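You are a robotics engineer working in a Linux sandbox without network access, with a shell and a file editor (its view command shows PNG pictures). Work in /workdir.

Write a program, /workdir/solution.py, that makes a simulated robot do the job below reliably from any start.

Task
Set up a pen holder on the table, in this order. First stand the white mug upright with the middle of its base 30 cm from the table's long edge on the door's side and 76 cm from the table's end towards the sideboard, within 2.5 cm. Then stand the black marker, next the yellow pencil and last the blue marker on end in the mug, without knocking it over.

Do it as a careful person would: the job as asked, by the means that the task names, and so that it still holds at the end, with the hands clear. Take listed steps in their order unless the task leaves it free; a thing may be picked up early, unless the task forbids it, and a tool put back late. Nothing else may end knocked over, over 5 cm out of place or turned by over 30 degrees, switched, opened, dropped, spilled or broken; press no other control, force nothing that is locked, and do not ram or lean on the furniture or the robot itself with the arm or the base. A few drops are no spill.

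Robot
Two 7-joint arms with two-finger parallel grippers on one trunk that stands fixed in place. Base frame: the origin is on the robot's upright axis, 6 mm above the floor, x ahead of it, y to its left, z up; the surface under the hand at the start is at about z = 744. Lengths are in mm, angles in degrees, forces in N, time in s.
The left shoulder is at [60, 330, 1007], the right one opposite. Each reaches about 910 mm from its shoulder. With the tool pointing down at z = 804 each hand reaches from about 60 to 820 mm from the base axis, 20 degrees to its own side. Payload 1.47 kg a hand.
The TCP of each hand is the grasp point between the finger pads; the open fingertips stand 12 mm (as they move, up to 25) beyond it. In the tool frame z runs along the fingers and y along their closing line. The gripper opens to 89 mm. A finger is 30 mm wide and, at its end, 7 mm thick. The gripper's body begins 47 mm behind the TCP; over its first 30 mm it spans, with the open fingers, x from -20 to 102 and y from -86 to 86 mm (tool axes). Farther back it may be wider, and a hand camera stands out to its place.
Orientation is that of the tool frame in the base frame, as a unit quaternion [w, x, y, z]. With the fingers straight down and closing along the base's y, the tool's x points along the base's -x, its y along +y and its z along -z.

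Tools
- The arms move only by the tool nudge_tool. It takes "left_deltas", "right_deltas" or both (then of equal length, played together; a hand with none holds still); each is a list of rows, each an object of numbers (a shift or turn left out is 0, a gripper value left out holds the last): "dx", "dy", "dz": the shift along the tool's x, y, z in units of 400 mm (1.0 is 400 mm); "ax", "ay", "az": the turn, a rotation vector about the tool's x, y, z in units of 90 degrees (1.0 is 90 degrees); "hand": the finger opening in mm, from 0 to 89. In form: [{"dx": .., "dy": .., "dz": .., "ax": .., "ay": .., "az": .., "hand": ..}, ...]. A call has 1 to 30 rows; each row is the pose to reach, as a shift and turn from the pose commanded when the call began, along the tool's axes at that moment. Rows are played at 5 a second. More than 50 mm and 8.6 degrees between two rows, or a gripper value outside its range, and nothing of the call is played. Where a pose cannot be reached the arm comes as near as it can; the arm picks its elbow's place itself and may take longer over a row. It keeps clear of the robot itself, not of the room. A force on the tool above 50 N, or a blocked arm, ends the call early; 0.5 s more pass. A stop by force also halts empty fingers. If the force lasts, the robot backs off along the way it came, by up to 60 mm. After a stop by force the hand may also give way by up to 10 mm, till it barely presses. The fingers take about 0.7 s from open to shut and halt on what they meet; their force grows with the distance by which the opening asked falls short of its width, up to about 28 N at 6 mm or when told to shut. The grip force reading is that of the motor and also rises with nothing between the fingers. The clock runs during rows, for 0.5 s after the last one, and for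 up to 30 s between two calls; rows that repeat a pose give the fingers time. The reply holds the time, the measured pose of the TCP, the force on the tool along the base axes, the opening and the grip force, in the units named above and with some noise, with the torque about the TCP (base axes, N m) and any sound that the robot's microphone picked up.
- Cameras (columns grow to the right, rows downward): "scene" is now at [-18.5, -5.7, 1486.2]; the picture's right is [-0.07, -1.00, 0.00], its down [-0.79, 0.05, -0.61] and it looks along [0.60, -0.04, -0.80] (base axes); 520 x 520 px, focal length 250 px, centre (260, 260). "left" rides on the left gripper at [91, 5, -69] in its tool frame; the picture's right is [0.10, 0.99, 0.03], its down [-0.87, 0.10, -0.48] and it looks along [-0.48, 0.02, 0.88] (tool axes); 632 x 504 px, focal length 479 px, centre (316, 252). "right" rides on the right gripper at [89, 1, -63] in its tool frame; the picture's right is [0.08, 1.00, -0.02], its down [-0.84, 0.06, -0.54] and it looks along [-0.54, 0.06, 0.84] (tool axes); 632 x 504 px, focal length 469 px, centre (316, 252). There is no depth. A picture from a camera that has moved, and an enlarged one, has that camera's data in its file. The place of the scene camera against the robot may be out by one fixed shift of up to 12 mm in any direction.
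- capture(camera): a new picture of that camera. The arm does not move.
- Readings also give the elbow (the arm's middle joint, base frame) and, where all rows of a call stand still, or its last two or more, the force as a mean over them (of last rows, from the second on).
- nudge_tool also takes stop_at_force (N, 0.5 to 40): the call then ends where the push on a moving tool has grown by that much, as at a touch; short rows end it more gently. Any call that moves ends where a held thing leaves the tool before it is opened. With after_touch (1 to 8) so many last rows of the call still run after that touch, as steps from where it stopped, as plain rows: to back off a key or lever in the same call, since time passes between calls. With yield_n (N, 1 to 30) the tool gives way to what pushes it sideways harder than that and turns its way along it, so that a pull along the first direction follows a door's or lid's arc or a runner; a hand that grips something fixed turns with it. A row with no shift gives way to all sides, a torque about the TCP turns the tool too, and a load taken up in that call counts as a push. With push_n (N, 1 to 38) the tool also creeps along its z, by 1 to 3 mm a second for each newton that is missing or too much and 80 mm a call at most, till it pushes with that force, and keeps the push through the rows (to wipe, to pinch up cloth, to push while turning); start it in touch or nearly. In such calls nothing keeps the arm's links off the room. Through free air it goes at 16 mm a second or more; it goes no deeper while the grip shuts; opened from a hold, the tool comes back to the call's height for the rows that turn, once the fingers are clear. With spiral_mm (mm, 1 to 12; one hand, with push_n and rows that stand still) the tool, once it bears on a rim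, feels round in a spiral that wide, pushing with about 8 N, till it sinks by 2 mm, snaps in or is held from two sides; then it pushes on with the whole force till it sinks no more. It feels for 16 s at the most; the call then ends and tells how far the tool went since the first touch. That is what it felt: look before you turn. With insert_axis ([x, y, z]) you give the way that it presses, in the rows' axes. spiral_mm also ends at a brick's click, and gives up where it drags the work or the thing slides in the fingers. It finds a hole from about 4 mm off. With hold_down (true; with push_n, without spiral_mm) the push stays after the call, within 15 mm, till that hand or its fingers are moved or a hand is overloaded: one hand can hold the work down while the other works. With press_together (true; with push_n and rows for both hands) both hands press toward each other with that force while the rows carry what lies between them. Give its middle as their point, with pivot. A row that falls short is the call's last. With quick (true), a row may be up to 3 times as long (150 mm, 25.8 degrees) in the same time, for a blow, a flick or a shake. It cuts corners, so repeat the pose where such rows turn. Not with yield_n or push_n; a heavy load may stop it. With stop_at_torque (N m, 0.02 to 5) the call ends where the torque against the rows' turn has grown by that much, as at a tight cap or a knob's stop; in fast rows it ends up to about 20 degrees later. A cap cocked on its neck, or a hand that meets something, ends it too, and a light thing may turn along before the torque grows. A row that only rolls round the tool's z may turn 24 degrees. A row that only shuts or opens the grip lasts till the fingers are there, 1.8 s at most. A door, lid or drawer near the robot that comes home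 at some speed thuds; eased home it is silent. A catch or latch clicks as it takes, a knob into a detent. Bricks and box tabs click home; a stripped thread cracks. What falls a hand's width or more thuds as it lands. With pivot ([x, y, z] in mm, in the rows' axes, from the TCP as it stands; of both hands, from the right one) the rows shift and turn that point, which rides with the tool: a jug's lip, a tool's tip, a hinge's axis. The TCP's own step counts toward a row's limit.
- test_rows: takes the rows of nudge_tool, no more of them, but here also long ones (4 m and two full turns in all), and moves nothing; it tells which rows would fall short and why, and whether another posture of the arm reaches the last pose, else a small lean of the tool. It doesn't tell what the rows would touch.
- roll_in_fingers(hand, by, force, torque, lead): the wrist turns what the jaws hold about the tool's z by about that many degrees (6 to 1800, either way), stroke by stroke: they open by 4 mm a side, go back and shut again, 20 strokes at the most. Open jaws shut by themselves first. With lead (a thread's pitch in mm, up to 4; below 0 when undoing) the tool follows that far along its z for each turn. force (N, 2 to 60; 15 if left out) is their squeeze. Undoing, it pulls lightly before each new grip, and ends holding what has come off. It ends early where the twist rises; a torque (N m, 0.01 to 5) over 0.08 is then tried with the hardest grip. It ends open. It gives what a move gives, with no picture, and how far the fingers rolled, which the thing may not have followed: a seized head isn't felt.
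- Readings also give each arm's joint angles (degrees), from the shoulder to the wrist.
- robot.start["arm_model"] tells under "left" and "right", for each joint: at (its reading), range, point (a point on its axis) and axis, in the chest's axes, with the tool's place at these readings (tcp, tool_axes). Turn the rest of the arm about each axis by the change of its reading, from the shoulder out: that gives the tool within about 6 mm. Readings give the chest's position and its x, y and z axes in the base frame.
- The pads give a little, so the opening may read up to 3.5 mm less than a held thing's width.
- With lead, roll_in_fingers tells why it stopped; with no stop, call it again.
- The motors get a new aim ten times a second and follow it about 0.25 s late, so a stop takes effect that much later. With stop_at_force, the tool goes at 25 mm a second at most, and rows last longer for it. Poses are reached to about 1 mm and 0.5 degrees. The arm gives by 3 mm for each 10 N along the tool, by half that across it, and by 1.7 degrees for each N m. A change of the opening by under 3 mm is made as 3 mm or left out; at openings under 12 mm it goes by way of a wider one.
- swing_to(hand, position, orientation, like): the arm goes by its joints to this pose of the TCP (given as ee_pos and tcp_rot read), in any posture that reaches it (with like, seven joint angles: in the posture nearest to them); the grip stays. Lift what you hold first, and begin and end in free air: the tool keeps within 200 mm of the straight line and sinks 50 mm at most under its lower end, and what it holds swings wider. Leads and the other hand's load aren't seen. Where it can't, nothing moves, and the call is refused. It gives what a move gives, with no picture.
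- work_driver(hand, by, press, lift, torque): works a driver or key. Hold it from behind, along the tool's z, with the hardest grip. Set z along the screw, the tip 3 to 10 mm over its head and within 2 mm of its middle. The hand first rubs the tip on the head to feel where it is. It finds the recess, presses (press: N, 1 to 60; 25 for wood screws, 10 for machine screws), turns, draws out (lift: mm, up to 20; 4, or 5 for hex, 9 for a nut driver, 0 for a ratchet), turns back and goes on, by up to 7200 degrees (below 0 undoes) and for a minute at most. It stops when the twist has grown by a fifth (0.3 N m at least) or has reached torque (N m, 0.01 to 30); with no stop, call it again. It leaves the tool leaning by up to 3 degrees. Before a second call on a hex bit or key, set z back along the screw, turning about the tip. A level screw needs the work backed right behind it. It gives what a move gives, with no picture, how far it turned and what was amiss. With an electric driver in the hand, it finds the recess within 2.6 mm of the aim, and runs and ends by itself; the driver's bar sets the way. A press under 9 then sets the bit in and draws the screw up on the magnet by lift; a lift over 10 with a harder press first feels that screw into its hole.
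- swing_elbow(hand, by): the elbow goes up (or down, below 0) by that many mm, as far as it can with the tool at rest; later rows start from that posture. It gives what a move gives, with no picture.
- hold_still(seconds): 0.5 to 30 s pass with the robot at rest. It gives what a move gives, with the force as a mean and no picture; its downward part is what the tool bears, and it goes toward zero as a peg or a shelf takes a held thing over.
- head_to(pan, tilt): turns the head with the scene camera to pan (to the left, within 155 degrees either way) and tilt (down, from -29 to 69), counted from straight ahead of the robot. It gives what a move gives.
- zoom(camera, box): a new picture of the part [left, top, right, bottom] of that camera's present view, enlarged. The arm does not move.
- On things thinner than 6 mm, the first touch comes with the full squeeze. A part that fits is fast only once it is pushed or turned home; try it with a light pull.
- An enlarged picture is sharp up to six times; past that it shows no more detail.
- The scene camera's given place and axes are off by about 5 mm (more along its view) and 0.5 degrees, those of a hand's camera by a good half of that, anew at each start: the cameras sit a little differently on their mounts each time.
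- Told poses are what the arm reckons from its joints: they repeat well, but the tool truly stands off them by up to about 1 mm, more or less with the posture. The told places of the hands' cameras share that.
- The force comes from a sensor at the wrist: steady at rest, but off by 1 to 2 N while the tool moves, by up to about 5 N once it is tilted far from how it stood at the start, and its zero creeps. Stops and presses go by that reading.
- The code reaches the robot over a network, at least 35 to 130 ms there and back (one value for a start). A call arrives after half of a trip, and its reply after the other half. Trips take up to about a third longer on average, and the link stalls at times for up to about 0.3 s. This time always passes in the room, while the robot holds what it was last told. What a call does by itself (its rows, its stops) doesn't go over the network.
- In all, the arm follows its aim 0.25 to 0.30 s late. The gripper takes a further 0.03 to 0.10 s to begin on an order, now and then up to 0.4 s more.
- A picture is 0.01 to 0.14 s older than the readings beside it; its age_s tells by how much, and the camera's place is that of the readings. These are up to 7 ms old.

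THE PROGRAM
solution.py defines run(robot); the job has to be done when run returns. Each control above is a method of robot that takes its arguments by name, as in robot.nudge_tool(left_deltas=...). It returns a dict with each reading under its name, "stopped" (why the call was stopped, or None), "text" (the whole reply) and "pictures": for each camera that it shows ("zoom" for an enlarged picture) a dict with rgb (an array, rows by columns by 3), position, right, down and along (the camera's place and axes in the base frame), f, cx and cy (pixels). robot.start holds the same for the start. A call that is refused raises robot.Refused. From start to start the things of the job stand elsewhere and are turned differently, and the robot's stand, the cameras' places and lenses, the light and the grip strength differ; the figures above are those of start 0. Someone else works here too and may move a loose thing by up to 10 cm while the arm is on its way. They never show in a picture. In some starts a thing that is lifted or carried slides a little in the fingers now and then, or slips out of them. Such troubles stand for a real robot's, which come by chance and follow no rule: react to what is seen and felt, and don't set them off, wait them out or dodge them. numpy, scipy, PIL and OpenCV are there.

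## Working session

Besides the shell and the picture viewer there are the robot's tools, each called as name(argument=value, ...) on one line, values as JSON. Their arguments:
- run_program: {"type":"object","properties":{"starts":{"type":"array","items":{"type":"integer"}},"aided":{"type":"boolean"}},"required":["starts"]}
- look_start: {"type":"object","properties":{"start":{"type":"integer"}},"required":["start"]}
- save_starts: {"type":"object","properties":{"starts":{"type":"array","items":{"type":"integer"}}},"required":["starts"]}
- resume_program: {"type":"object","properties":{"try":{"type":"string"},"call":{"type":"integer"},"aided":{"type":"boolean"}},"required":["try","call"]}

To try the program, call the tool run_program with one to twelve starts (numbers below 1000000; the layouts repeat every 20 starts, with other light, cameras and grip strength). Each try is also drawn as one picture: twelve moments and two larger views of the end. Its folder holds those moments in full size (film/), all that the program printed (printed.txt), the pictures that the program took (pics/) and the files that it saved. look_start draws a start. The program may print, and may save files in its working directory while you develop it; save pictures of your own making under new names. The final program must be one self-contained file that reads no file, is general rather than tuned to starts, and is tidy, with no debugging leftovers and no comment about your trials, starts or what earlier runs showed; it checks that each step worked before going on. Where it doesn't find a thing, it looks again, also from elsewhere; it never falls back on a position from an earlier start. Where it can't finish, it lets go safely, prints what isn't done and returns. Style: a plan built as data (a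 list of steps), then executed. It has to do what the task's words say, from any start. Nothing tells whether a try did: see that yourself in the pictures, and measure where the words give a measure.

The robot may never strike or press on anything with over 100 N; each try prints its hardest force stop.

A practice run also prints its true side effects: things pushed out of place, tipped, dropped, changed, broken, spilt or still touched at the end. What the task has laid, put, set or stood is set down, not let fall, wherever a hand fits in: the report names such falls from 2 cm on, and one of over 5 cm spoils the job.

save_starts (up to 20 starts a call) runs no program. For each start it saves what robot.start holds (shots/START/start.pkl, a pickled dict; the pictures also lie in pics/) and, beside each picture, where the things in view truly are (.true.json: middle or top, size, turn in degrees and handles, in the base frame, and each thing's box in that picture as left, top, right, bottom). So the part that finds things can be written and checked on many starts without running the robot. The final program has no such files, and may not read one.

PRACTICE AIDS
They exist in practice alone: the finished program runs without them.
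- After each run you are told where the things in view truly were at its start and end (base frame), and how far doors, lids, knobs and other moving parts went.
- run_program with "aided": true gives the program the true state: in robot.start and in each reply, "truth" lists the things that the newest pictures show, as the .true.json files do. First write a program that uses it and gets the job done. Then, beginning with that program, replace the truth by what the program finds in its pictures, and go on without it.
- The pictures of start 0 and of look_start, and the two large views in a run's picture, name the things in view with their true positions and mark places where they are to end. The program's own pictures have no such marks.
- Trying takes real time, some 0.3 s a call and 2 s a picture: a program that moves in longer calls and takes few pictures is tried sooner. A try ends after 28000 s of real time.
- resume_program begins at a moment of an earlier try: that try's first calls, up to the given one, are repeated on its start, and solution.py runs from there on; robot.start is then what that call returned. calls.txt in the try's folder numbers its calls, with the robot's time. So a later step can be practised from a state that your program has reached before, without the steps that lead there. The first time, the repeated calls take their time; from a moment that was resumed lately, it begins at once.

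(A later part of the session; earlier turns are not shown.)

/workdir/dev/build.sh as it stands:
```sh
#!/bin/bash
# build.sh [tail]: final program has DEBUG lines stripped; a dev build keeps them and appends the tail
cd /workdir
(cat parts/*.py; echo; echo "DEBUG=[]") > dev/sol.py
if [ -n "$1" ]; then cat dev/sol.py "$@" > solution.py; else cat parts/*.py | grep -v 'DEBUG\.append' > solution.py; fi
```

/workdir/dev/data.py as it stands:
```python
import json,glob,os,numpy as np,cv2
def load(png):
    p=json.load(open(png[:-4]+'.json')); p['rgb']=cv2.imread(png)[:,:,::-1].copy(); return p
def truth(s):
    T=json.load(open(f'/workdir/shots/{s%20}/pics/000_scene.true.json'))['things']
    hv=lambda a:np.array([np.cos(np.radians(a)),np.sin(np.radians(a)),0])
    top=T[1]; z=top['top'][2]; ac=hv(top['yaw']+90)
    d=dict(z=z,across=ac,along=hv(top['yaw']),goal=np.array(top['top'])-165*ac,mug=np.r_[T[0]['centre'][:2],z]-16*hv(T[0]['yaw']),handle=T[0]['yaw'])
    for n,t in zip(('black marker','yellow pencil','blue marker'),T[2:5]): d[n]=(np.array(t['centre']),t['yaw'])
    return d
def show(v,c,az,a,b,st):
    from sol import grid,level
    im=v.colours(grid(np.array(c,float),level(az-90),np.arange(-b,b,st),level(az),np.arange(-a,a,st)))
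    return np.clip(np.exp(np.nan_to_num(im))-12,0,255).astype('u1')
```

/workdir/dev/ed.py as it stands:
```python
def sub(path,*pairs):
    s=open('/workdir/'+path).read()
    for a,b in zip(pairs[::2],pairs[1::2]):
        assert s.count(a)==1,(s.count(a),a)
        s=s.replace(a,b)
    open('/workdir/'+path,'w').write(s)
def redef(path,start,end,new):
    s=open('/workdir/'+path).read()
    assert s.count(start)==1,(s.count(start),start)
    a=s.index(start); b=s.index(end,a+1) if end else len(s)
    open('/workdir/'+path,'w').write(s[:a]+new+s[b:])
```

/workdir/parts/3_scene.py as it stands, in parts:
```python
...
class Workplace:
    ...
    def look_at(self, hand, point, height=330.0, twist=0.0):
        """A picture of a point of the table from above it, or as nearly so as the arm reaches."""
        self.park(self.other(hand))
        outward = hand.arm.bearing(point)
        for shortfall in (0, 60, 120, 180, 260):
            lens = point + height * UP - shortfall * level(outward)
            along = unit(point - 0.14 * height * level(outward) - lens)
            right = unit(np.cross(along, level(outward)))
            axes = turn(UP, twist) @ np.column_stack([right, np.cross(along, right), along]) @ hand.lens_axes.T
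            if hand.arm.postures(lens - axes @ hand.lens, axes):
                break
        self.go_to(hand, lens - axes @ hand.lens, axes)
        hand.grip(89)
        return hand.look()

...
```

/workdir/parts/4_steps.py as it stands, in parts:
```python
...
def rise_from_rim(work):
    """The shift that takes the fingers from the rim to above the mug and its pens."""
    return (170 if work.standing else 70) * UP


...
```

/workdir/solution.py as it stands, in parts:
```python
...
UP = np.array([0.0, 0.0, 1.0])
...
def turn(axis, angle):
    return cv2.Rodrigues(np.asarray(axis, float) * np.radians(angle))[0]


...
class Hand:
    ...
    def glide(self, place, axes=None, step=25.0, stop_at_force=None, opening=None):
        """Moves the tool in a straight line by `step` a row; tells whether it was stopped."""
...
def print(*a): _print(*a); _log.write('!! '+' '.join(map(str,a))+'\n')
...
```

```bash
cd /workdir && cat parts/4_steps.py
```

```text
# ---------------------------------------------------------------- the table

def calibrate_camera(work, hand):
    """Finds how far a hand's camera sits off its told place, from two views half a turn apart."""
    point = work.on_table(520, 170 * hand.side)
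    first = work.look_at(hand, point, 300, twist=90)
    axes = hand.axes
    shift = picture_shift(first, work.look_at(hand, point, 300, twist=-90), point)
    if shift is not None:
        hand.lens_error += axes.T @ shift / 2


def adopt_corner(work, views):
    found = find_table_corner(views, work.table_z)
    if found is None:
        return False
    corner, work.across = found
    work.goal = corner + FROM_EDGE * work.across + FROM_END * np.cross(UP, work.across)
    work.clutter = Clutter(corner, work.across)
    return True


def find_edges(work, views):
    """Finds the table's corner in the views, adding views from elsewhere if need be."""
    spare_points = [(400, -300), (500, -850), (480, -600), (400, 300)]
    while not adopt_corner(work, views):
        if not spare_points:
            raise Setback("the table's edges are not to be seen")
        point = work.on_table(*spare_points.pop(0))
        views.append(work.look_at(work.nearest_hand(point), point, 420))


def feel_table(work, hand):
    """Finds the table's height by touching a bare spot with the fingertips."""
    around = work.beside_goal(-130, 0)
    work.note_clutter(work.look_at(hand, around, 420))
    spot = work.bare_spot(hand, around, 90, 130, work.posts()) + FINGERTIP * UP
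    axes = tool_axes(hand.arm.bearing(spot), 0)
    hand.grip(20)
    work.go_to(hand, spot + 100 * UP, axes)
    if (hand.glide(spot + TABLE_HEIGHT_SPREAD * UP, axes, stop_at_force=TOUCH_FORCE + 1)
            or not hand.glide(spot - TABLE_HEIGHT_SPREAD * UP, axes, 1.5, TOUCH_FORCE + 1)):
        raise Setback("the table was not felt at a likely height")
    work.table_z = hand.place[2] - FINGERTIP
    hand.glide(spot + 100 * UP, axes)


def measure_table(work):
    """Finds the table's height, its near edge and its right end, and so the mug's place."""
    work.link.call("head_to", pan=0, tilt=52)
    views = []
    for hand, y in ((work.left, 40), (work.right, -720)):
        calibrate_camera(work, hand)
        views.append(work.look_at(hand, work.on_table(430, y), 420))
    find_edges(work, views)
    feel_table(work, work.nearest_hand(work.goal))
    find_edges(work, views)
    work.measured = True


def table_is_measured(work):
    return work.measured


# ---------------------------------------------------------------- taking stock

def look_at_mug(work, seen):
    """Measures the mug from above, about where it was seen; gives the view or None."""
    work.mug = seen
    for _ in range(3):
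        expected = work.mug
        hand = min(work.hands, key=lambda hand: norm(hand.place - expected))
        view = work.look_at(hand, expected)
        work.mug = find_mug(view, expected, 150)
        if work.mug is None:
            break
        if norm(work.mug - expected) < 35:
            work.handle = find_handle(view, work.mug)
            return view
    work.mug = work.handle = None
    return None


def locate_mug(work):
    """Finds and measures the mug; gives its views from above and from the head."""
    from_above = work.search("mug", find_mug, partial(look_at_mug, work), work.mug)
    work.park(*work.hands)
    from_head = work.head_view_of_mug()
    seen = find_mug(from_head, work.mug, 40)
    if seen is not None and norm(work.head_error + work.mug - seen) < 35:
        work.head_error += work.mug - seen
        from_head.position += work.mug - seen
    DEBUG.append(("inmug", from_above, from_head, work.mug, work.head_error, seen is not None))
    return from_above, from_head


def take_stock(work):
    """Finds out where the mug is, which pens are in it, and what lies on the table."""
    mug_views = locate_mug(work)
    sights = work.overview()
    for pen in PENS:
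        finds = (work.find_lying(pen, view, middle, SEARCH_REACH) for view, middle in sights)
        lying = next(filter(None, finds), None)
        standing = find_standing_pen(mug_views, work.mug, pen) if pen in work.lifted else None
        signs = (pen in work.standing, standing is not None, lying is None)
        DEBUG.append(("signs", pen.name, signs, lying))
        work.lying.pop(pen, None)
        if sum(signs) < 2:
            work.standing.pop(pen, None)
            if lying is not None:
                work.lying[pen] = lying
        elif standing is not None:
            work.standing[pen] = standing - work.mug
    work.clutter.erase(work.mug, work.mug, MUG_OUTER + 15)
    for view in [view for view, _ in sights[::-1]] + [mug_views[0]]:
        work.note_clutter(view)


# ---------------------------------------------------------------- picking up and laying down pens

# The centre of the rounded fingertip corner that is lowest in a slanted grip, and its radius.
FINGER_CORNER = np.array([-13.0, 0.0, FINGERTIP - 2])
CORNER_RADIUS = 2.5
GRIP_FROM_END = 22.0


@dataclass(frozen=True)
class PenGrip:
    """A way to pinch a lying pen. The end on the camera's side is to become its foot."""
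    pen: Pen
    hand: Hand
    head_is_foot: bool
    from_top: float
    slant: float
    roll: float

    @property
    def opening(self):
        return 2 * self.pen.radius + (10 if self.roll else 18)

    @property
    def depth(self):
        """How far the fingertips get past the pen's axis before they touch the table."""
        cos, sin, _ = level(abs(self.roll))
        return (self.pen.radius - (self.opening / 2 + 7) * sin) / cos

    @property
    def fit_for_mug(self):
        """Any other grip only serves to lay the pen somewhere handier."""
        return self.from_top == GRIP_FROM_END and self.slant > 10 and self.depth > 3.5

    @property
    def drawback(self):
        return 0.4 * abs(self.slant - 27) + 0.8 * abs(self.roll) + (0 if self.fit_for_mug else 22)

    def pose(self, lying):
        """The tool's place and axes for the pinch, and the direction it comes from."""
        to_foot = lying.to_head if self.head_is_foot else -lying.to_head
        rolled = turn(to_foot, self.roll)
        axes = rolled @ tool_axes(azimuth_of(to_foot), self.slant)
        corner = (lying.middle - to_foot * (self.pen.length / 2 - self.from_top)
                  - (self.depth - CORNER_RADIUS) * rolled @ UP)
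        return corner - axes @ FINGER_CORNER, axes, rolled @ UP


def plan_pen_grip(work, pen, lying):
    """The best grip for a lying pen, and the posture above it."""
    work.clutter.erase(*lying.ends(pen), pen.radius + 9)
    posts = work.posts()
    grips = [PenGrip(pen, *choice) for choice in product(
        work.hands, (True, False), (GRIP_FROM_END, pen.length / 2, pen.length - GRIP_FROM_END),
        (3, 15, 27, 40, 52), (0, 7, -7, 14, -14))]
    best, best_merit = None, -np.inf
    for grip in sorted((grip for grip in grips if grip.depth > 1.7), key=lambda grip: grip.drawback):
        if best_merit > roominess(np.inf, 20) - grip.drawback:
            break
        hand = grip.hand
        place, axes, back = grip.pose(lying)
        for pick in hand.arm.postures(place, axes):
            above = hand.arm.solve(place + 100 * back, axes, pick)
            if above is None:
                continue
            room = gap(hand.body(pick, grip.opening), posts)
            merit = (roominess(room, 20) - max(strain(pick), strain(above)) - grip.drawback
                     - FAILURE_COST * work.failures[grip] + 0.01 * min(hand.side * place[1], 0))
            if merit > best_merit:
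                best, best_merit = (grip, above), merit
                DEBUG.append(("pengrip", hand.name, 1 if grip.head_is_foot else -1, grip.from_top, grip.slant, grip.roll, room, merit, pick.round()))
    if best is None:
        raise Setback(f"the {pen.name} is out of reach")
    return best


def look_at_pen(work, pen, seen):
    """Measures a lying pen from above, about where it was seen; gives its pose or None."""
    expected = at_height(seen.middle, work.table_z)
    for aside in (0, 110, -110):
        point = expected + aside * np.cross(UP, seen.to_head)
        view = work.look_at(work.nearest_hand(expected), point, 360)
        lying = work.find_lying(pen, view, expected, 140)
        if lying is not None:
            work.note_clutter(view)
            return lying
    return None


def pinch_pen(grip, lying):
    """From above the pen, lowers the fingers round it until they touch the table, and shuts them."""
    hand, pen = grip.hand, grip.pen
    for height in (30, 10):
        lying = track_pen(hand.look(), pen, lying)
        if lying is None:
            raise Setback(f"the {pen.name} is not to be seen under the hand")
        place, axes, back = grip.pose(lying)
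        if hand.glide(place + height * back, axes, 5.0, TOUCH_FORCE):
            raise Setback(f"the hand met something above the {pen.name}")
    hand.glide(place - 4 * back, axes, 1.2, TOUCH_FORCE)
    DEBUG.append(("touch", hand.place - place))
    if hand.place[2] > place[2] + 3.5:
        raise Setback(f"the fingers did not get down beside the {pen.name}")
    ends = hand.in_tool(lying.ends(pen)) * [1, 0, 1]
    hand.take(Load(pen.name, ends[::-1] if grip.head_is_foot else ends, pen.radius), 2 * pen.radius)


def pick_pen(work, pen):
    """Finds a pen and lifts it off the table; gives the grip."""
    lying = work.search(pen.name, partial(work.find_lying, pen), partial(look_at_pen, work, pen),
                        work.lying.get(pen))
    grip, above = plan_pen_grip(work, pen, lying)
    hand = grip.hand
    work.park(work.other(hand))
    hand.grip(grip.opening)
    with work.on_trial(grip):
        work.travel(hand, above)
        pinch_pen(grip, lying)
    work.lifted.add(pen)
    hand.glide(hand.place + 45 * UP, step=10.0)
    return grip


def leave_edge(work, hand):
    """Brings a pen that was lying near the table's edge further over the table before it is raised."""
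    from_edge = work.from_edge(hand.in_base(hand.load.ends)).min()
    inward = hand.arm.solve(hand.place + (110 - from_edge) * work.across, hand.axes, hand.joints)
    if from_edge < 90 and inward is not None and work.headroom(hand, inward, work.posts()) > 25:
        work.travel(hand, inward)


def lay_pen(work, hand):
    """Lays the held pen on a bare spot, pointing the way that suits this arm."""
    load = hand.load
    posts = np.vstack([work.posts(), [*(work.goal + MUG_HEIGHT * UP), MUG_OUTER]])
    spot = work.bare_spot(hand, work.beside_goal(-150, 170 * hand.side), 210, 115, posts)
    heading = hand.arm.bearing(spot)
    axes = tool_axes(heading, load.slant)
    place = spot + load.radius * UP - axes @ load.ends.mean(axis=0)
    work.go_to(hand, place + np.clip(hand.place[2] - place[2], 45, 170) * UP, axes)
    hand.glide(place - 6 * UP, axes, 2.0, TOUCH_FORCE)
    # A pen that has swung in the fingers lands on its foot, and is then turned flat about that.
    height = hand.place[2] - place[2]
    if height > 10:
        arm = max(norm(load.ends[0] - FINGER_CORNER), height)
        over_foot = place + np.sqrt(arm ** 2 - height ** 2) * level(heading)
        for z in np.array([0.7, 0.35, 0]) * height:
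            hand.glide(over_foot - np.sqrt(arm ** 2 - z ** 2) * level(heading) + z * UP, axes, 4.0, 10.0)
    hand.let_go(2 * load.radius + 14)
    hand.glide(hand.place + 80 * UP, step=12.0)


# ---------------------------------------------------------------- the mug

MUG_OPENING = 32.0
RIM_WIDTH = 10.0
# A mug that is pinched at its rim hangs a little askew, with its base this far towards the pinch.
MUG_SKEW = 7.0


@dataclass(frozen=True)
class MugGrip:
    """A pinch of the rim, where it lies at the angle `side` from the hand's heading."""
    hand: Hand
    heading: float
    side: float
    slant: float

    @property
    def axes(self):
        return tool_axes(self.heading, self.slant)

    @property
    def offset(self):
        """From the middle of the mug's base to the tool."""
        return (MUG_LIP - 1) * level(self.heading + self.side) + (MUG_HEIGHT - 12) * UP - 8 * self.axes[:, 2]


def rise_from_rim(work):
    """The shift that takes the fingers from the rim to above the mug and its pens."""
    return (170 if work.standing else 70) * UP


def plan_mug_grip(work):
    """The grip that best suits both places, the posture above it, and the mug's turn on its way."""
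    clutter = work.clutter_posts()
    around_mug = np.vstack([clutter, work.handle_posts(), work.pen_posts()])
    best, best_merit = None, -np.inf
    for hand, bearing, side, slant in product(work.hands, range(-60, 61, 20), (90, -90), (12, 24, 36)):
        grip = MugGrip(hand, round(hand.arm.bearing(work.mug), -1) + bearing, side, slant)
        picks = hand.arm.postures(work.mug + grip.offset, grip.axes)
        if not picks:
            continue
        pick = min(picks, key=strain)
        above = hand.arm.solve(work.mug + grip.offset + rise_from_rim(work), grip.axes, pick)
        if above is None:
            continue
        room = gap(hand.body(pick, MUG_OPENING), around_mug)
        pick_merit = (roominess(room, 20) - strain(pick) - 0.15 * abs(slant - 22) - 0.02 * abs(bearing)
                      - FAILURE_COST * work.failures[grip])
        for twist in (0, 25, -25):
            spin = turn(UP, twist)
            put = hand.arm.solve(work.goal + spin @ grip.offset, spin @ grip.axes, pick)
            if put is None:
                continue
            handle = work.goal + (HANDLE_REACH - 10) * level(work.handle + twist) + 40 * UP
            balls = np.vstack([hand.body(put, MUG_OPENING), [*handle, 10]])
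            merit = pick_merit + roominess(gap(balls, clutter), 20) - strain(put) - 0.03 * abs(twist)
            if merit > best_merit:
                best, best_merit = (grip, above, spin), merit
                DEBUG.append(("muggrip", hand.name, bearing, side, slant, twist, room, merit))
    if best is None:
        raise Setback("the mug is out of reach")
    return best


def plan_mug_way(work, spin):
    """A point to carry the mug by, and the height that this way needs."""
    posts = work.clutter_posts()
    handle = level(work.handle) * (HANDLE_REACH - 12)
    sideways = unit(np.cross(UP, work.goal - work.mug))
    ways = []
    for detour in range(-150, 151, 30):
        via = (work.mug + work.goal) / 2 + detour * sideways
        if detour and work.from_edge(via) < 90:
            continue
        track = np.vstack([np.linspace(work.mug, via, 12), np.linspace(via, work.goal, 12)])
        height = 0.0
        for offset, radius in ((0, MUG_OUTER), (handle, 12), (spin @ handle, 12)):
            beside = norm((track + offset)[:, None, :2] - posts[None, :, :2]).min(axis=0) - posts[:, 3]
            height = max(height, (posts[beside < radius + 10, 2] - work.table_z).max(initial=0))
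        ways.append((height + 0.05 * abs(detour), via, max(30.0, height + 18)))
    return min(ways, key=lambda way: way[0])[1:]


def set_mug_down(work, hand):
    """Lowers the mug until it stands, lets go of it and takes the fingers out."""
    work.mug = at_height(hand.in_base(hand.load.ends[0]), work.table_z)
    place = work.mug - hand.axes @ hand.load.ends[0]
    if not hand.glide(place + 12 * UP, None, 3.0, TOUCH_FORCE):
        hand.glide(place - 12 * UP, None, 1.5, TOUCH_FORCE)
    hand.let_go(MUG_OPENING)
    hand.glide(hand.place + (170 if work.standing else 70) * UP, step=15.0)


def move_mug(work):
    """Pinches the mug's rim and carries the mug low over the table to its place."""
    grip, above, spin = plan_mug_grip(work)
    hand, axes = grip.hand, grip.axes
    via, height = plan_mug_way(work, spin)
    DEBUG.append(("mugway", via, height))
    work.park(work.other(hand))
    hand.grip(MUG_OPENING)
    with work.on_trial(grip):
        work.travel(hand, above)
        for place in (work.mug + grip.offset + 48 * UP, work.mug + grip.offset):
            if mug_has_moved(hand.look(), work.mug):
                raise Mishap("the mug is no longer where it was seen")
            if hand.glide(place, axes, 4.0, TOUCH_FORCE):
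                raise Setback("the fingers met something at the mug's rim")
        offset = grip.offset - MUG_SKEW * level(azimuth_of(grip.offset))
        unladen = hand.reading("contact_force")[2]
        hand.take(Load("mug", np.array([-offset, MUG_HEIGHT * UP - offset]) @ axes, MUG_OUTER), RIM_WIDTH)
    hand.glide(work.mug + offset + height * UP, axes, 8.0)
    for point, turned in ((via, np.eye(3)), (work.goal, spin)):
        drags = hand.reading("contact_force")[2] > unladen + 0.5
        if drags or hand.glide(point + turned @ offset + height * UP, turned @ axes, 8.0, TOUCH_FORCE + 2):
            raise Setback("the mug does not hang free")
    set_mug_down(work, hand)


def place_mug(work):
    """Stands the mug on its place, or first clears away a pen that lies there."""
    if work.handle is None:
        raise Setback("the mug has not been measured")
    for pen, lying in work.lying.items():
        if norm(np.linspace(*lying.ends(pen), 20) - work.goal).min() < MUG_OUTER + pen.radius + 8:
            lay_pen(work, pick_pen(work, pen).hand)
            return
    move_mug(work)


def mug_is_placed(work):
    """With pens in it, the mug is not moved for the last few millimetres."""
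    return work.mug is not None and norm(work.mug - work.goal) < (16 if work.standing else 9)


# ---------------------------------------------------------------- standing pens in the mug

RIM_GAP = 3.0
ABOVE_MUG = 110.0


@dataclass(frozen=True)
class Insertion:
    """The hand points along `heading`; the pen stands on the floor and leans towards `lane`."""
    heading: float
    lane: float
    lean: float

    def pose(self, mug, load):
        run = (MUG_HEIGHT - MUG_FLOOR) * np.tan(np.radians(self.lean))
        foot = mug + (MUG_INNER - load.radius - RIM_GAP - run) * level(self.lane) + MUG_FLOOR * UP
        axes = turn(level(self.lane + 90), self.lean) @ tool_axes(self.heading + 180, load.slant - 90)
        return foot - axes @ load.ends[0], axes


def plan_insertion(work, hand, pen):
    """The best way to put the held pen in, and the posture above the mug.

    The hand comes from its own side, where it does not hide the pen from the head camera.
    """
    clutter, mug, pens = work.clutter_posts(), work.mug_posts(), work.pen_posts()
    opening = 2 * pen.radius + 22
    best, best_merit = None, -np.inf
    for heading in -hand.side * np.arange(45, 106, 15):
        seeds = hand.arm.postures(*Insertion(heading, heading + 180, pen.lean).pose(work.mug, hand.load))
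        for seed, lane, lean in product(seeds, range(0, 360, 30), (pen.lean, 3.0)):
            insertion = Insertion(heading, lane, lean)
            place, axes = insertion.pose(work.mug, hand.load)
            down = hand.arm.solve(place, axes, seed)
            above = None if down is None else hand.arm.solve(place + ABOVE_MUG * UP, axes, down)
            if above is None:
                continue
            body = hand.body(down, opening)
            rooms = np.array([gap(body, clutter), gap(body, mug) + 8, lowest_point(body) - work.table_z,
                              gap(hand.body(down, opening, hand.load), pens)])
            merit = (roominess(rooms, 14).sum() + 6 * max(level(pen.lanes) @ level(lane)) + 1.5 * lean
                     - 0.1 * abs(abs(heading) - 88) - max(strain(down), strain(above))
                     - FAILURE_COST * (work.failures["heading", heading] + work.failures["lane", lane]))
            if merit > best_merit:
                best, best_merit = (insertion, above), merit
                DEBUG.append(("insert", heading, f"{lane}/{lean:.0f}", rooms, merit, down.round()))
    if best is None:
        raise Setback(f"the {pen.name} cannot be turned upright over the mug")
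    return best


def watch_mug(work, hand):
    """The head camera's view of the mug with the gripper blanked, if the mug is still there."""
    view = work.head_view_of_mug()
    view.hide(hand.in_base(list(product((-30, 30), (-52, 52), (-45, -260)))))
    if mug_has_moved(view, work.mug):
        raise Mishap("the mug is no longer where it was seen")
    return view


def lean_on_rim(hand, lane):
    """Opens the fingers gradually, so that the pen sinks against the rim, and draws them back."""
    _, closing, forward = hand.axes.T
    hand.let_go(max(hand.opening + 4, 12.5))
    hand.glide(hand.place + 6 * (level(lane) @ closing) * closing, step=1.3, opening=hand.opening + 15)
    back = -level(azimuth_of(forward))
    hand.glide(hand.place + 45 * back + 20 * UP, step=8.0)
    hand.glide(hand.place + 20 * back + 80 * UP)


def check_held_pen(work, hand, pen):
    """Sees how the pen hangs in the fingers above the mug."""
    foot, top = ends = hand.in_base(hand.load.ends)
    pinch = top + GRIP_FROM_END * unit(foot - top)
    ends = find_held_pen(watch_mug(work, hand), work.mug, pen, pinch, hand.axes[:, 1], ends)
    if ends is None:
        raise Setback(f"the {pen.name} has shifted in the fingers")
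    hand.load.ends = hand.in_tool(ends)


def insert_pen(work, hand, pen):
    """Turns the held pen upright over the mug, lowers it to the floor and lets go of it there."""
    insertion, above = plan_insertion(work, hand, pen)
    leave_edge(work, hand)
    with work.on_trial(("heading", insertion.heading)):
        work.travel(hand, above)
        check_held_pen(work, hand, pen)
    with work.on_trial(("lane", insertion.lane)):
        place, axes = insertion.pose(work.mug, hand.load)
        hand.glide(place + (ABOVE_MUG - 10) * UP, axes, 6.0)
        touched = hand.glide(place + 10 * UP, axes, 3.0, 2.0) or hand.glide(place - 12 * UP, axes, 1.2, 2.0)
        DEBUG.append(("floor", hand.place - place))
        if not touched or hand.place[2] > place[2] + 18:
            raise Setback(f"the {pen.name} did not come down on the mug's floor")
    watch_mug(work, hand)
    work.standing[pen] = hand.in_base(hand.load.ends) - work.mug
    lean_on_rim(hand, insertion.lane)


def stand_pen(work, pen):
    """Stands a pen in the mug, or first lays it somewhere handier."""
    grip = pick_pen(work, pen)
    with work.on_trial(grip):
        if grip.fit_for_mug:
            insert_pen(work, grip.hand, pen)
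        else:
            lay_pen(work, grip.hand)


def pen_is_standing(work, pen):
    return pen in work.standing


# ---------------------------------------------------------------- after a setback

def free_hands(work):
    """Puts down what the hands still hold, on bare table, and raises them."""
    for hand in work.hands:
        if hand.load is not None and hand.load.name == "mug":
            base = at_height(hand.in_base(hand.load.ends[0]), work.table_z)
            spot = work.bare_spot(hand, base, 100, MUG_OUTER + 10, work.clutter_posts(), easy_reach=900)
            hand.glide(hand.place + spot - base, None, 8.0, 8.0)
            set_mug_down(work, hand)
        near_mug = work.mug is not None and norm((hand.place - work.mug)[:2]) < 120
        height = work.table_z + (260 if near_mug else 130)
        if hand.place[2] < height:
            hand.glide(at_height(hand.place, height), step=10.0)
        if hand.load is not None:
            lay_pen(work, hand)


def withdraw(work):
    """Takes both hands clear; a load that found no better place is set straight down."""
    for hand in work.hands:
        if hand.load is not None:
            hand.glide(at_height(hand.place, work.table_z), None, 3.0, TOUCH_FORCE)
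            hand.let_go(hand.opening + 15)
    free_hands(work)
    work.park(*work.hands)
```

```bash
cd /workdir && cat parts/5_plan.py; cat dev/tail.py; cat dev/sumr.py
```

```text
# ---------------------------------------------------------------- the plan

@dataclass(frozen=True)
class Step:
    aim: str
    action: Callable
    is_done: Callable
    arguments: tuple = ()
    tries: int = 14


PLAN = [
    Step("measure the table", measure_table, table_is_measured, tries=3),
    Step("stand the mug on its place", place_mug, mug_is_placed),
    Step("stand the black marker in the mug", stand_pen, pen_is_standing, (BLACK_MARKER,)),
    Step("stand the yellow pencil in the mug", stand_pen, pen_is_standing, (PENCIL,)),
    Step("stand the blue marker in the mug", stand_pen, pen_is_standing, (BLUE_MARKER,)),
]


def attempt(action, work, *arguments):
    """Runs an action; tells whether it went through without a setback."""
    try:
        action(work, *arguments)
        return True
    except Setback as setback:
        print(f"Setback: {setback}.")
        return False


def open_steps(work):
    return [step for step in PLAN if not step.is_done(work, *step.arguments)]


def run(robot):
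    """Works on the first step that is not done, and takes stock after each try."""
    work = Workplace(robot)
    tried = Counter()
    while (to_do := open_steps(work)) and tried[to_do[0]] < to_do[0].tries:
        step = to_do[0]
        tried[step] += 1
        if not attempt(step.action, work, *step.arguments):
            if not any(attempt(free_hands, work) for _ in range(3)):
                break
        if work.measured:
            attempt(take_stock, work)
    attempt(withdraw, work)
    print("Not done: " + "; ".join(step.aim for step in to_do) if to_do else "The pen holder is set up.")

# ---- development logging
import pickle, time as _time
np.set_printoptions(precision=1, suppress=True)
_log=open('log.txt','w',buffering=1); _G={'views':[]}
def _f(x):
    return f'{x:.2f}' if isinstance(x,(float,np.floating)) else ('view%d'%x.n if isinstance(x,View) else str(x))
class _D:
    def append(s,x): _log.write('  '+' '.join(_f(v) for v in x)+'\n')
    def __getitem__(s,k): return (0,)
DEBUG=_D()
_print=print
def print(*a): _print(*a); _log.write('!! '+' '.join(map(str,a))+'\n')
_call=Link.call
def _c(self,control,**a):
    r=_call(self,control,**a)
    h=a.get('hand') or ('left' if 'left_deltas' in a else 'right' if 'right_deltas' in a else None)
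    _G['n']=_G.get('n',0)+1
    s=f"{_G['n']} t{self.readings['time']} {control} "
    if h:
        s+=f"{h} {r[h+'_ee_pos']} w{r[h+'_gripper_width']} F{r[h+'_contact_force']} q{np.round(r[h+'_joint angles'])}"
        if 'like' in a and abs(np.array(a['like'])-r[h+'_joint angles']).max()>15: s+=f" POSTURE wanted {np.round(a['like'])}"
    if r['stopped']: s+=' STOP '+('touch' if 'as much as was asked' in r['stopped'] else r['stopped'])
    for k in r:
        if 'sound' in k or 'heard' in k or 'reach' in k: s+=f' NOTE {k}: {r[k]}'
    tr=[t for t in r.get('truth',[]) if t['name'] in('enamel mug','pencil','marker pen')]
    for cam,p in r.get('pictures',{}).items():
        w=_G['work']; s+=f" {cam} view{len(_G['views'])}"
        _G['views'].append(dict(cam=cam,pic={**p,'rgb':cv2.imencode('.png',p['rgb'])[1]},truth=tr,z=w.table_z,mug=w.mug,goal=w.goal,across=w.across,call=_G['n'],standing={k.name:v for k,v in w.standing.items() if isinstance(v,(list,tuple,np.ndarray))},loads={h.name:h.load and dict(vars(h.load)) for h in w.hands},read={k:v for k,v in self.readings.items() if k.startswith(('left_','right_'))}))
        if tr: s+=' TRUE '+' '.join(f"{t['name'][:3]}{[int(v) for v in t['centre']]}y{t['yaw']:.0f}h{t['foot_top_z'][1]-t['foot_top_z'][0]:.0f}" for t in tr)
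    _log.write(s+'\n'); return r
Link.call=_c
_vi=View.__init__
def _v(s,p): _vi(s,p); s.n=len(_G['views'])-1
View.__init__=_v
_wi=Workplace.__init__
def _w(s,r): _G['work']=s; _wi(s,r)
Workplace.__init__=_w
_run=run
def run(robot):
    try: _run(robot)
    finally:
        w=_G['work']; _log.write(f'END goal {w.goal} mug {w.mug} cpu {_time.process_time():.0f}\n')
        pickle.dump(_G['views'],open('views.pkl','wb'))
import sys,glob,pickle,re,json,numpy as np
sys.path.insert(0,'/workdir/dev')
from data import truth
np.set_printoptions(precision=1,suppress=True)
hv=lambda a:np.array([np.cos(np.radians(a)),np.sin(np.radians(a)),0])
for d in sorted(sum((glob.glob(f'/workdir/runs/{a}*') for a in sys.argv[1:]),[]),key=lambda d:(d[:18],int(d.split('start')[1]))):
    V=pickle.load(open(d+'/views.pkl','rb')); L=open(d+'/log.txt').read(); out=[]; errs=[]
    for k in re.findall(r'inmug view(\d+)',L):
        v=V[int(k)]; m=[t for t in v['truth'] if t['name']=='enamel mug']
        if not m: continue
        m=m[0]; ax=np.array(m['centre'])-16*hv(m['yaw']); errs.append(np.hypot(*(V[int(k)+1]['mug']-ax)[:2])); s=''
        for t in v['truth']:
            if t is not m and t['centre'][2]>v['z']+30:
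                c=np.array(t['centre'])-ax; s+=f"{t['name'][0]}{t['foot_top_z'][1]-t['foot_top_z'][0]:.0f}@{np.degrees(np.arctan2(c[1],c[0])):.0f} "
        if s and (not out or s!=out[-1]): out.append(s)
    ins=[]
    for l in L.split('\n'):
        if l.startswith('  insert'): last=l.split()[1]+'/'+l.split()[2]
        if l.startswith('  heldfit'): ins.append(last+' a'+l.split('[[')[1].split(',')[0]+' s'+'/'.join(l.split()[-2:]).replace('0.',''))
        if l.startswith('  floor'): ins[-1]+=' f'+l.strip(' ]').split()[-1]
    odd=[m for m in re.findall(r'signs (\w+) \w+ \((.*?)\)',L) if m[1] not in('True, True, True','False, False, False')]
    print(d.split('/')[-1],f"mugerr{max(errs,default=0):.1f}",'| '.join(out),'\n     ',' | '.join(ins),[a[:3]+''.join(w[0] for w in b.split()) for a,b in odd] or '', 'POSTURE'*('POSTURE' in L),'REFUSED'*('REFUSED' in L))
```

```bash
cd /workdir && python dev/sumr.py 017 | cut -c1-330; python - <<'E'
import sys; sys.path.insert(0,'dev')
from ed import sub
sub('parts/4_steps.py','hand.glide(hand.place + (170 if work.standing else 70) * UP, step=15.0)','hand.glide(hand.place + rise_from_rim(work), step=15.0)')
E
dev/build.sh; grep -c DEBUG solution.py; wc solution.py; awk 'length>110{print FILENAME": "FNR": "length}' solution.py
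cat > dev/lint.py <<'E'
import ast,collections,re
src=open('/workdir/solution.py').read(); t=ast.parse(src)
words=collections.Counter(re.findall(r'\w+',src))
for n in ast.walk(t):
    if isinstance(n,(ast.FunctionDef,ast.ClassDef)) and words[n.name]<2: print('unused def',n.name)
    if isinstance(n,(ast.Import,ast.ImportFrom)):
        for a in n.names:
            if words[a.asname or a.name]<2: print('unused import',a.name)
    if isinstance(n,ast.FunctionDef):
        st={x.id for x in ast.walk(n) if isinstance(x,ast.Name) and isinstance(x.ctx,ast.Store)}|{a.arg for a in n.args.args}
        ld={x.id for x in ast.walk(n) if isinstance(x,ast.Name) and isinstance(x.ctx,ast.Load)}
        u=st-ld-{'_','self'}
        if u: print('unused var',n.name,u)
for n in t.body:
    if isinstance(n,ast.Assign):
        for x in n.targets:
            if isinstance(x,ast.Name) and words[x.id]<2: print('unused const',x.id)
for a in set(re.findall(r'self\.(\w+) *=',src)):
    if len(re.findall(r'\.'+a+r'\b',src))<2: print('unused attr',a)
E
python dev/lint.py; python -c "import solution; print('ok')"; grep -n -B3 -A2 '^# -----' solution.py | head -90
```

```text
017_start29 mugerr2.7 m137@2 | m137@2 p172@-178 | m137@2 p172@-178 m137@-117  
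      90/0/9 a0.3 s63/63 f1.2 | -90/180/7 a1.5 s96/95 f-0.4 | 90/240/9 a-2.3 s81/81 f-1.1   
017_start30 mugerr2.5 m137@-0 | m137@-0 p171@-180 | m137@-0 p171@-180 m137@115  
      -90/0/9 a0.3 s94/94 f-0.8 | -90/180/7 a-0.3 s95/95 f-4.4 | -90/120/9 a1.6 s87/87 f-0.2   
017_start34 mugerr1.6 m136@4 | m136@4 p172@-180 | m136@4 p172@-180 m136@-116  
      -90/0/9 a-5.0 s71/71 f1.6 | -90/180/7 a0.8 s89/90 f-3.2 | 90/240/9 a-3.9 s67/67 f0.2  POSTURE REFUSED
017_start35 mugerr2.5 m138@-4 | m138@-4 p171@-180 | m138@-4 p171@-180 m137@-118  
      -90/0/9 a-1.9 s90/89 f0.6 | 90/180/7 a1.7 s99/98 f1.2 | 90/240/9 a0.6 s84/84 f3.4   
017_start36 mugerr2.5 m137@-9 | m137@-9 p172@-177 | m137@-9 p172@-177 m136@-115  
      -90/0/9 a0.9 s86/86 f3.2 | -90/180/7 a-1.0 s98/97 f2.1 | 90/240/9 a-1.1 s85/85 f2.3   REFUSED
017_start37 mugerr3.0 m137@-3 | m136@-3 p170@-178 | m137@-3 p170@-178 m137@-114  
      -90/0/9 a0.1 s93/92 f-0.1 | 90/180/7 a-1.2 s90/89 f1.9 | 90/240/9 a0.3 s82/82 f-1.3   
017_start38 mugerr2.9 m137@31 | m137@31 p172@178 | m137@31 p172@178 m137@112  
      90/30/9 a1.2 s66/66 f1.4 | 90/180/7 a0.6 s98/98 f-0.4 | -90/120/9 a0.3 s86/86 f2.6   
017_start39 mugerr2.3 m137@-2 | m137@-2 p171@-175 | m137@-2 p171@-175 m137@-117  
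      -90/0/9 a0.4 s79/79 f0.1 | -90/180/7 a-1.3 s94/94 f-0.5 | 90/240/9 a2.5 s79/79 f1.2   
0
 1594  8526 70600 solution.py
solution.py: 936: 111
ok
16-from scipy import ndimage
17-from scipy.spatial.transform import Rotation
18-
19:# ---------------------------------------------------------------- the job and its things
20-
21-FROM_EDGE = 300.0
--
61-        return self.middle + np.outer([-0.5, 0.5], pen.length * self.to_head)
62-
63-
64:# ---------------------------------------------------------------- geometry
65-
66-UP = np.array([0.0, 0.0, 1.0])
--
119-    return trials[score(trials).argmax()]
120-
121-
122:# ---------------------------------------------------------------- seeing
123-
124-# Weights on the logarithms of red, green and blue. Differences of these between two spots
--
497-    return fit_rim(view, mug + MUG_HEIGHT * UP)[2] < 0.15
498-
499-
500:# ---------------------------------------------------------------- the robot
501-
502-FINGERTIP = 25.0
--
756-        return np.c_[np.linspace(foot + inset, top - inset, 16), np.full(16, self.radius)]
757-
758-
759:# ---------------------------------------------------------------- the workplace
760-
761-SEARCH_REACH = 300.0
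--
1007-        return max(spots, key=merit)
1008-
1009-
1010:# ---------------------------------------------------------------- the table
1011-
1012-def calibrate_camera(work, hand):
--
1071-    return work.measured
1072-
1073-
1074:# ---------------------------------------------------------------- taking stock
1075-
1076-def look_at_mug(work, seen):
--
1123-        work.note_clutter(view)
1124-
1125-
1126:# ---------------------------------------------------------------- picking up and laying down pens
1127-
1128-# The centre of the rounded fingertip corner that is lowest in a slanted grip, and its radius.
--
1272-    hand.glide(hand.place + 80 * UP, step=12.0)
1273-
1274-
1275:# ---------------------------------------------------------------- the mug
1276-
1277-MUG_OPENING = 32.0
--
1405-    return work.mug is not None and norm(work.mug - work.goal) < (16 if work.standing else 9)
1406-
1407-
1408:# ---------------------------------------------------------------- standing pens in the mug
1409-
1410-RIM_GAP = 3.0
--
1516-    return pen in work.standing
1517-
1518-
1519:# ---------------------------------------------------------------- after a setback
1520-
1521-def free_hands(work):
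--
1544-    work.park(*work.hands)
1545-
1546-
1547:# ---------------------------------------------------------------- the plan
1548-
1549-@dataclass(frozen=True)
```

```bash
cd /workdir && python - <<'E'
import sys; sys.path.insert(0,'dev')
from ed import sub
sub('parts/3_scene.py','''            axes = turn(UP, twist) @ np.column_stack([right, np.cross(along, right), along]) @ hand.lens_axes.T
''','''            lens_axes = turn(UP, twist) @ np.column_stack([right, np.cross(along, right), along])
            axes = lens_axes @ hand.lens_axes.T
''')
E
dev/build.sh; python dev/lint.py; python -c "import solution; print('ok')"; md5sum solution.py
```

```text
ok
a1849096e727e017866f906600360535  solution.py
```

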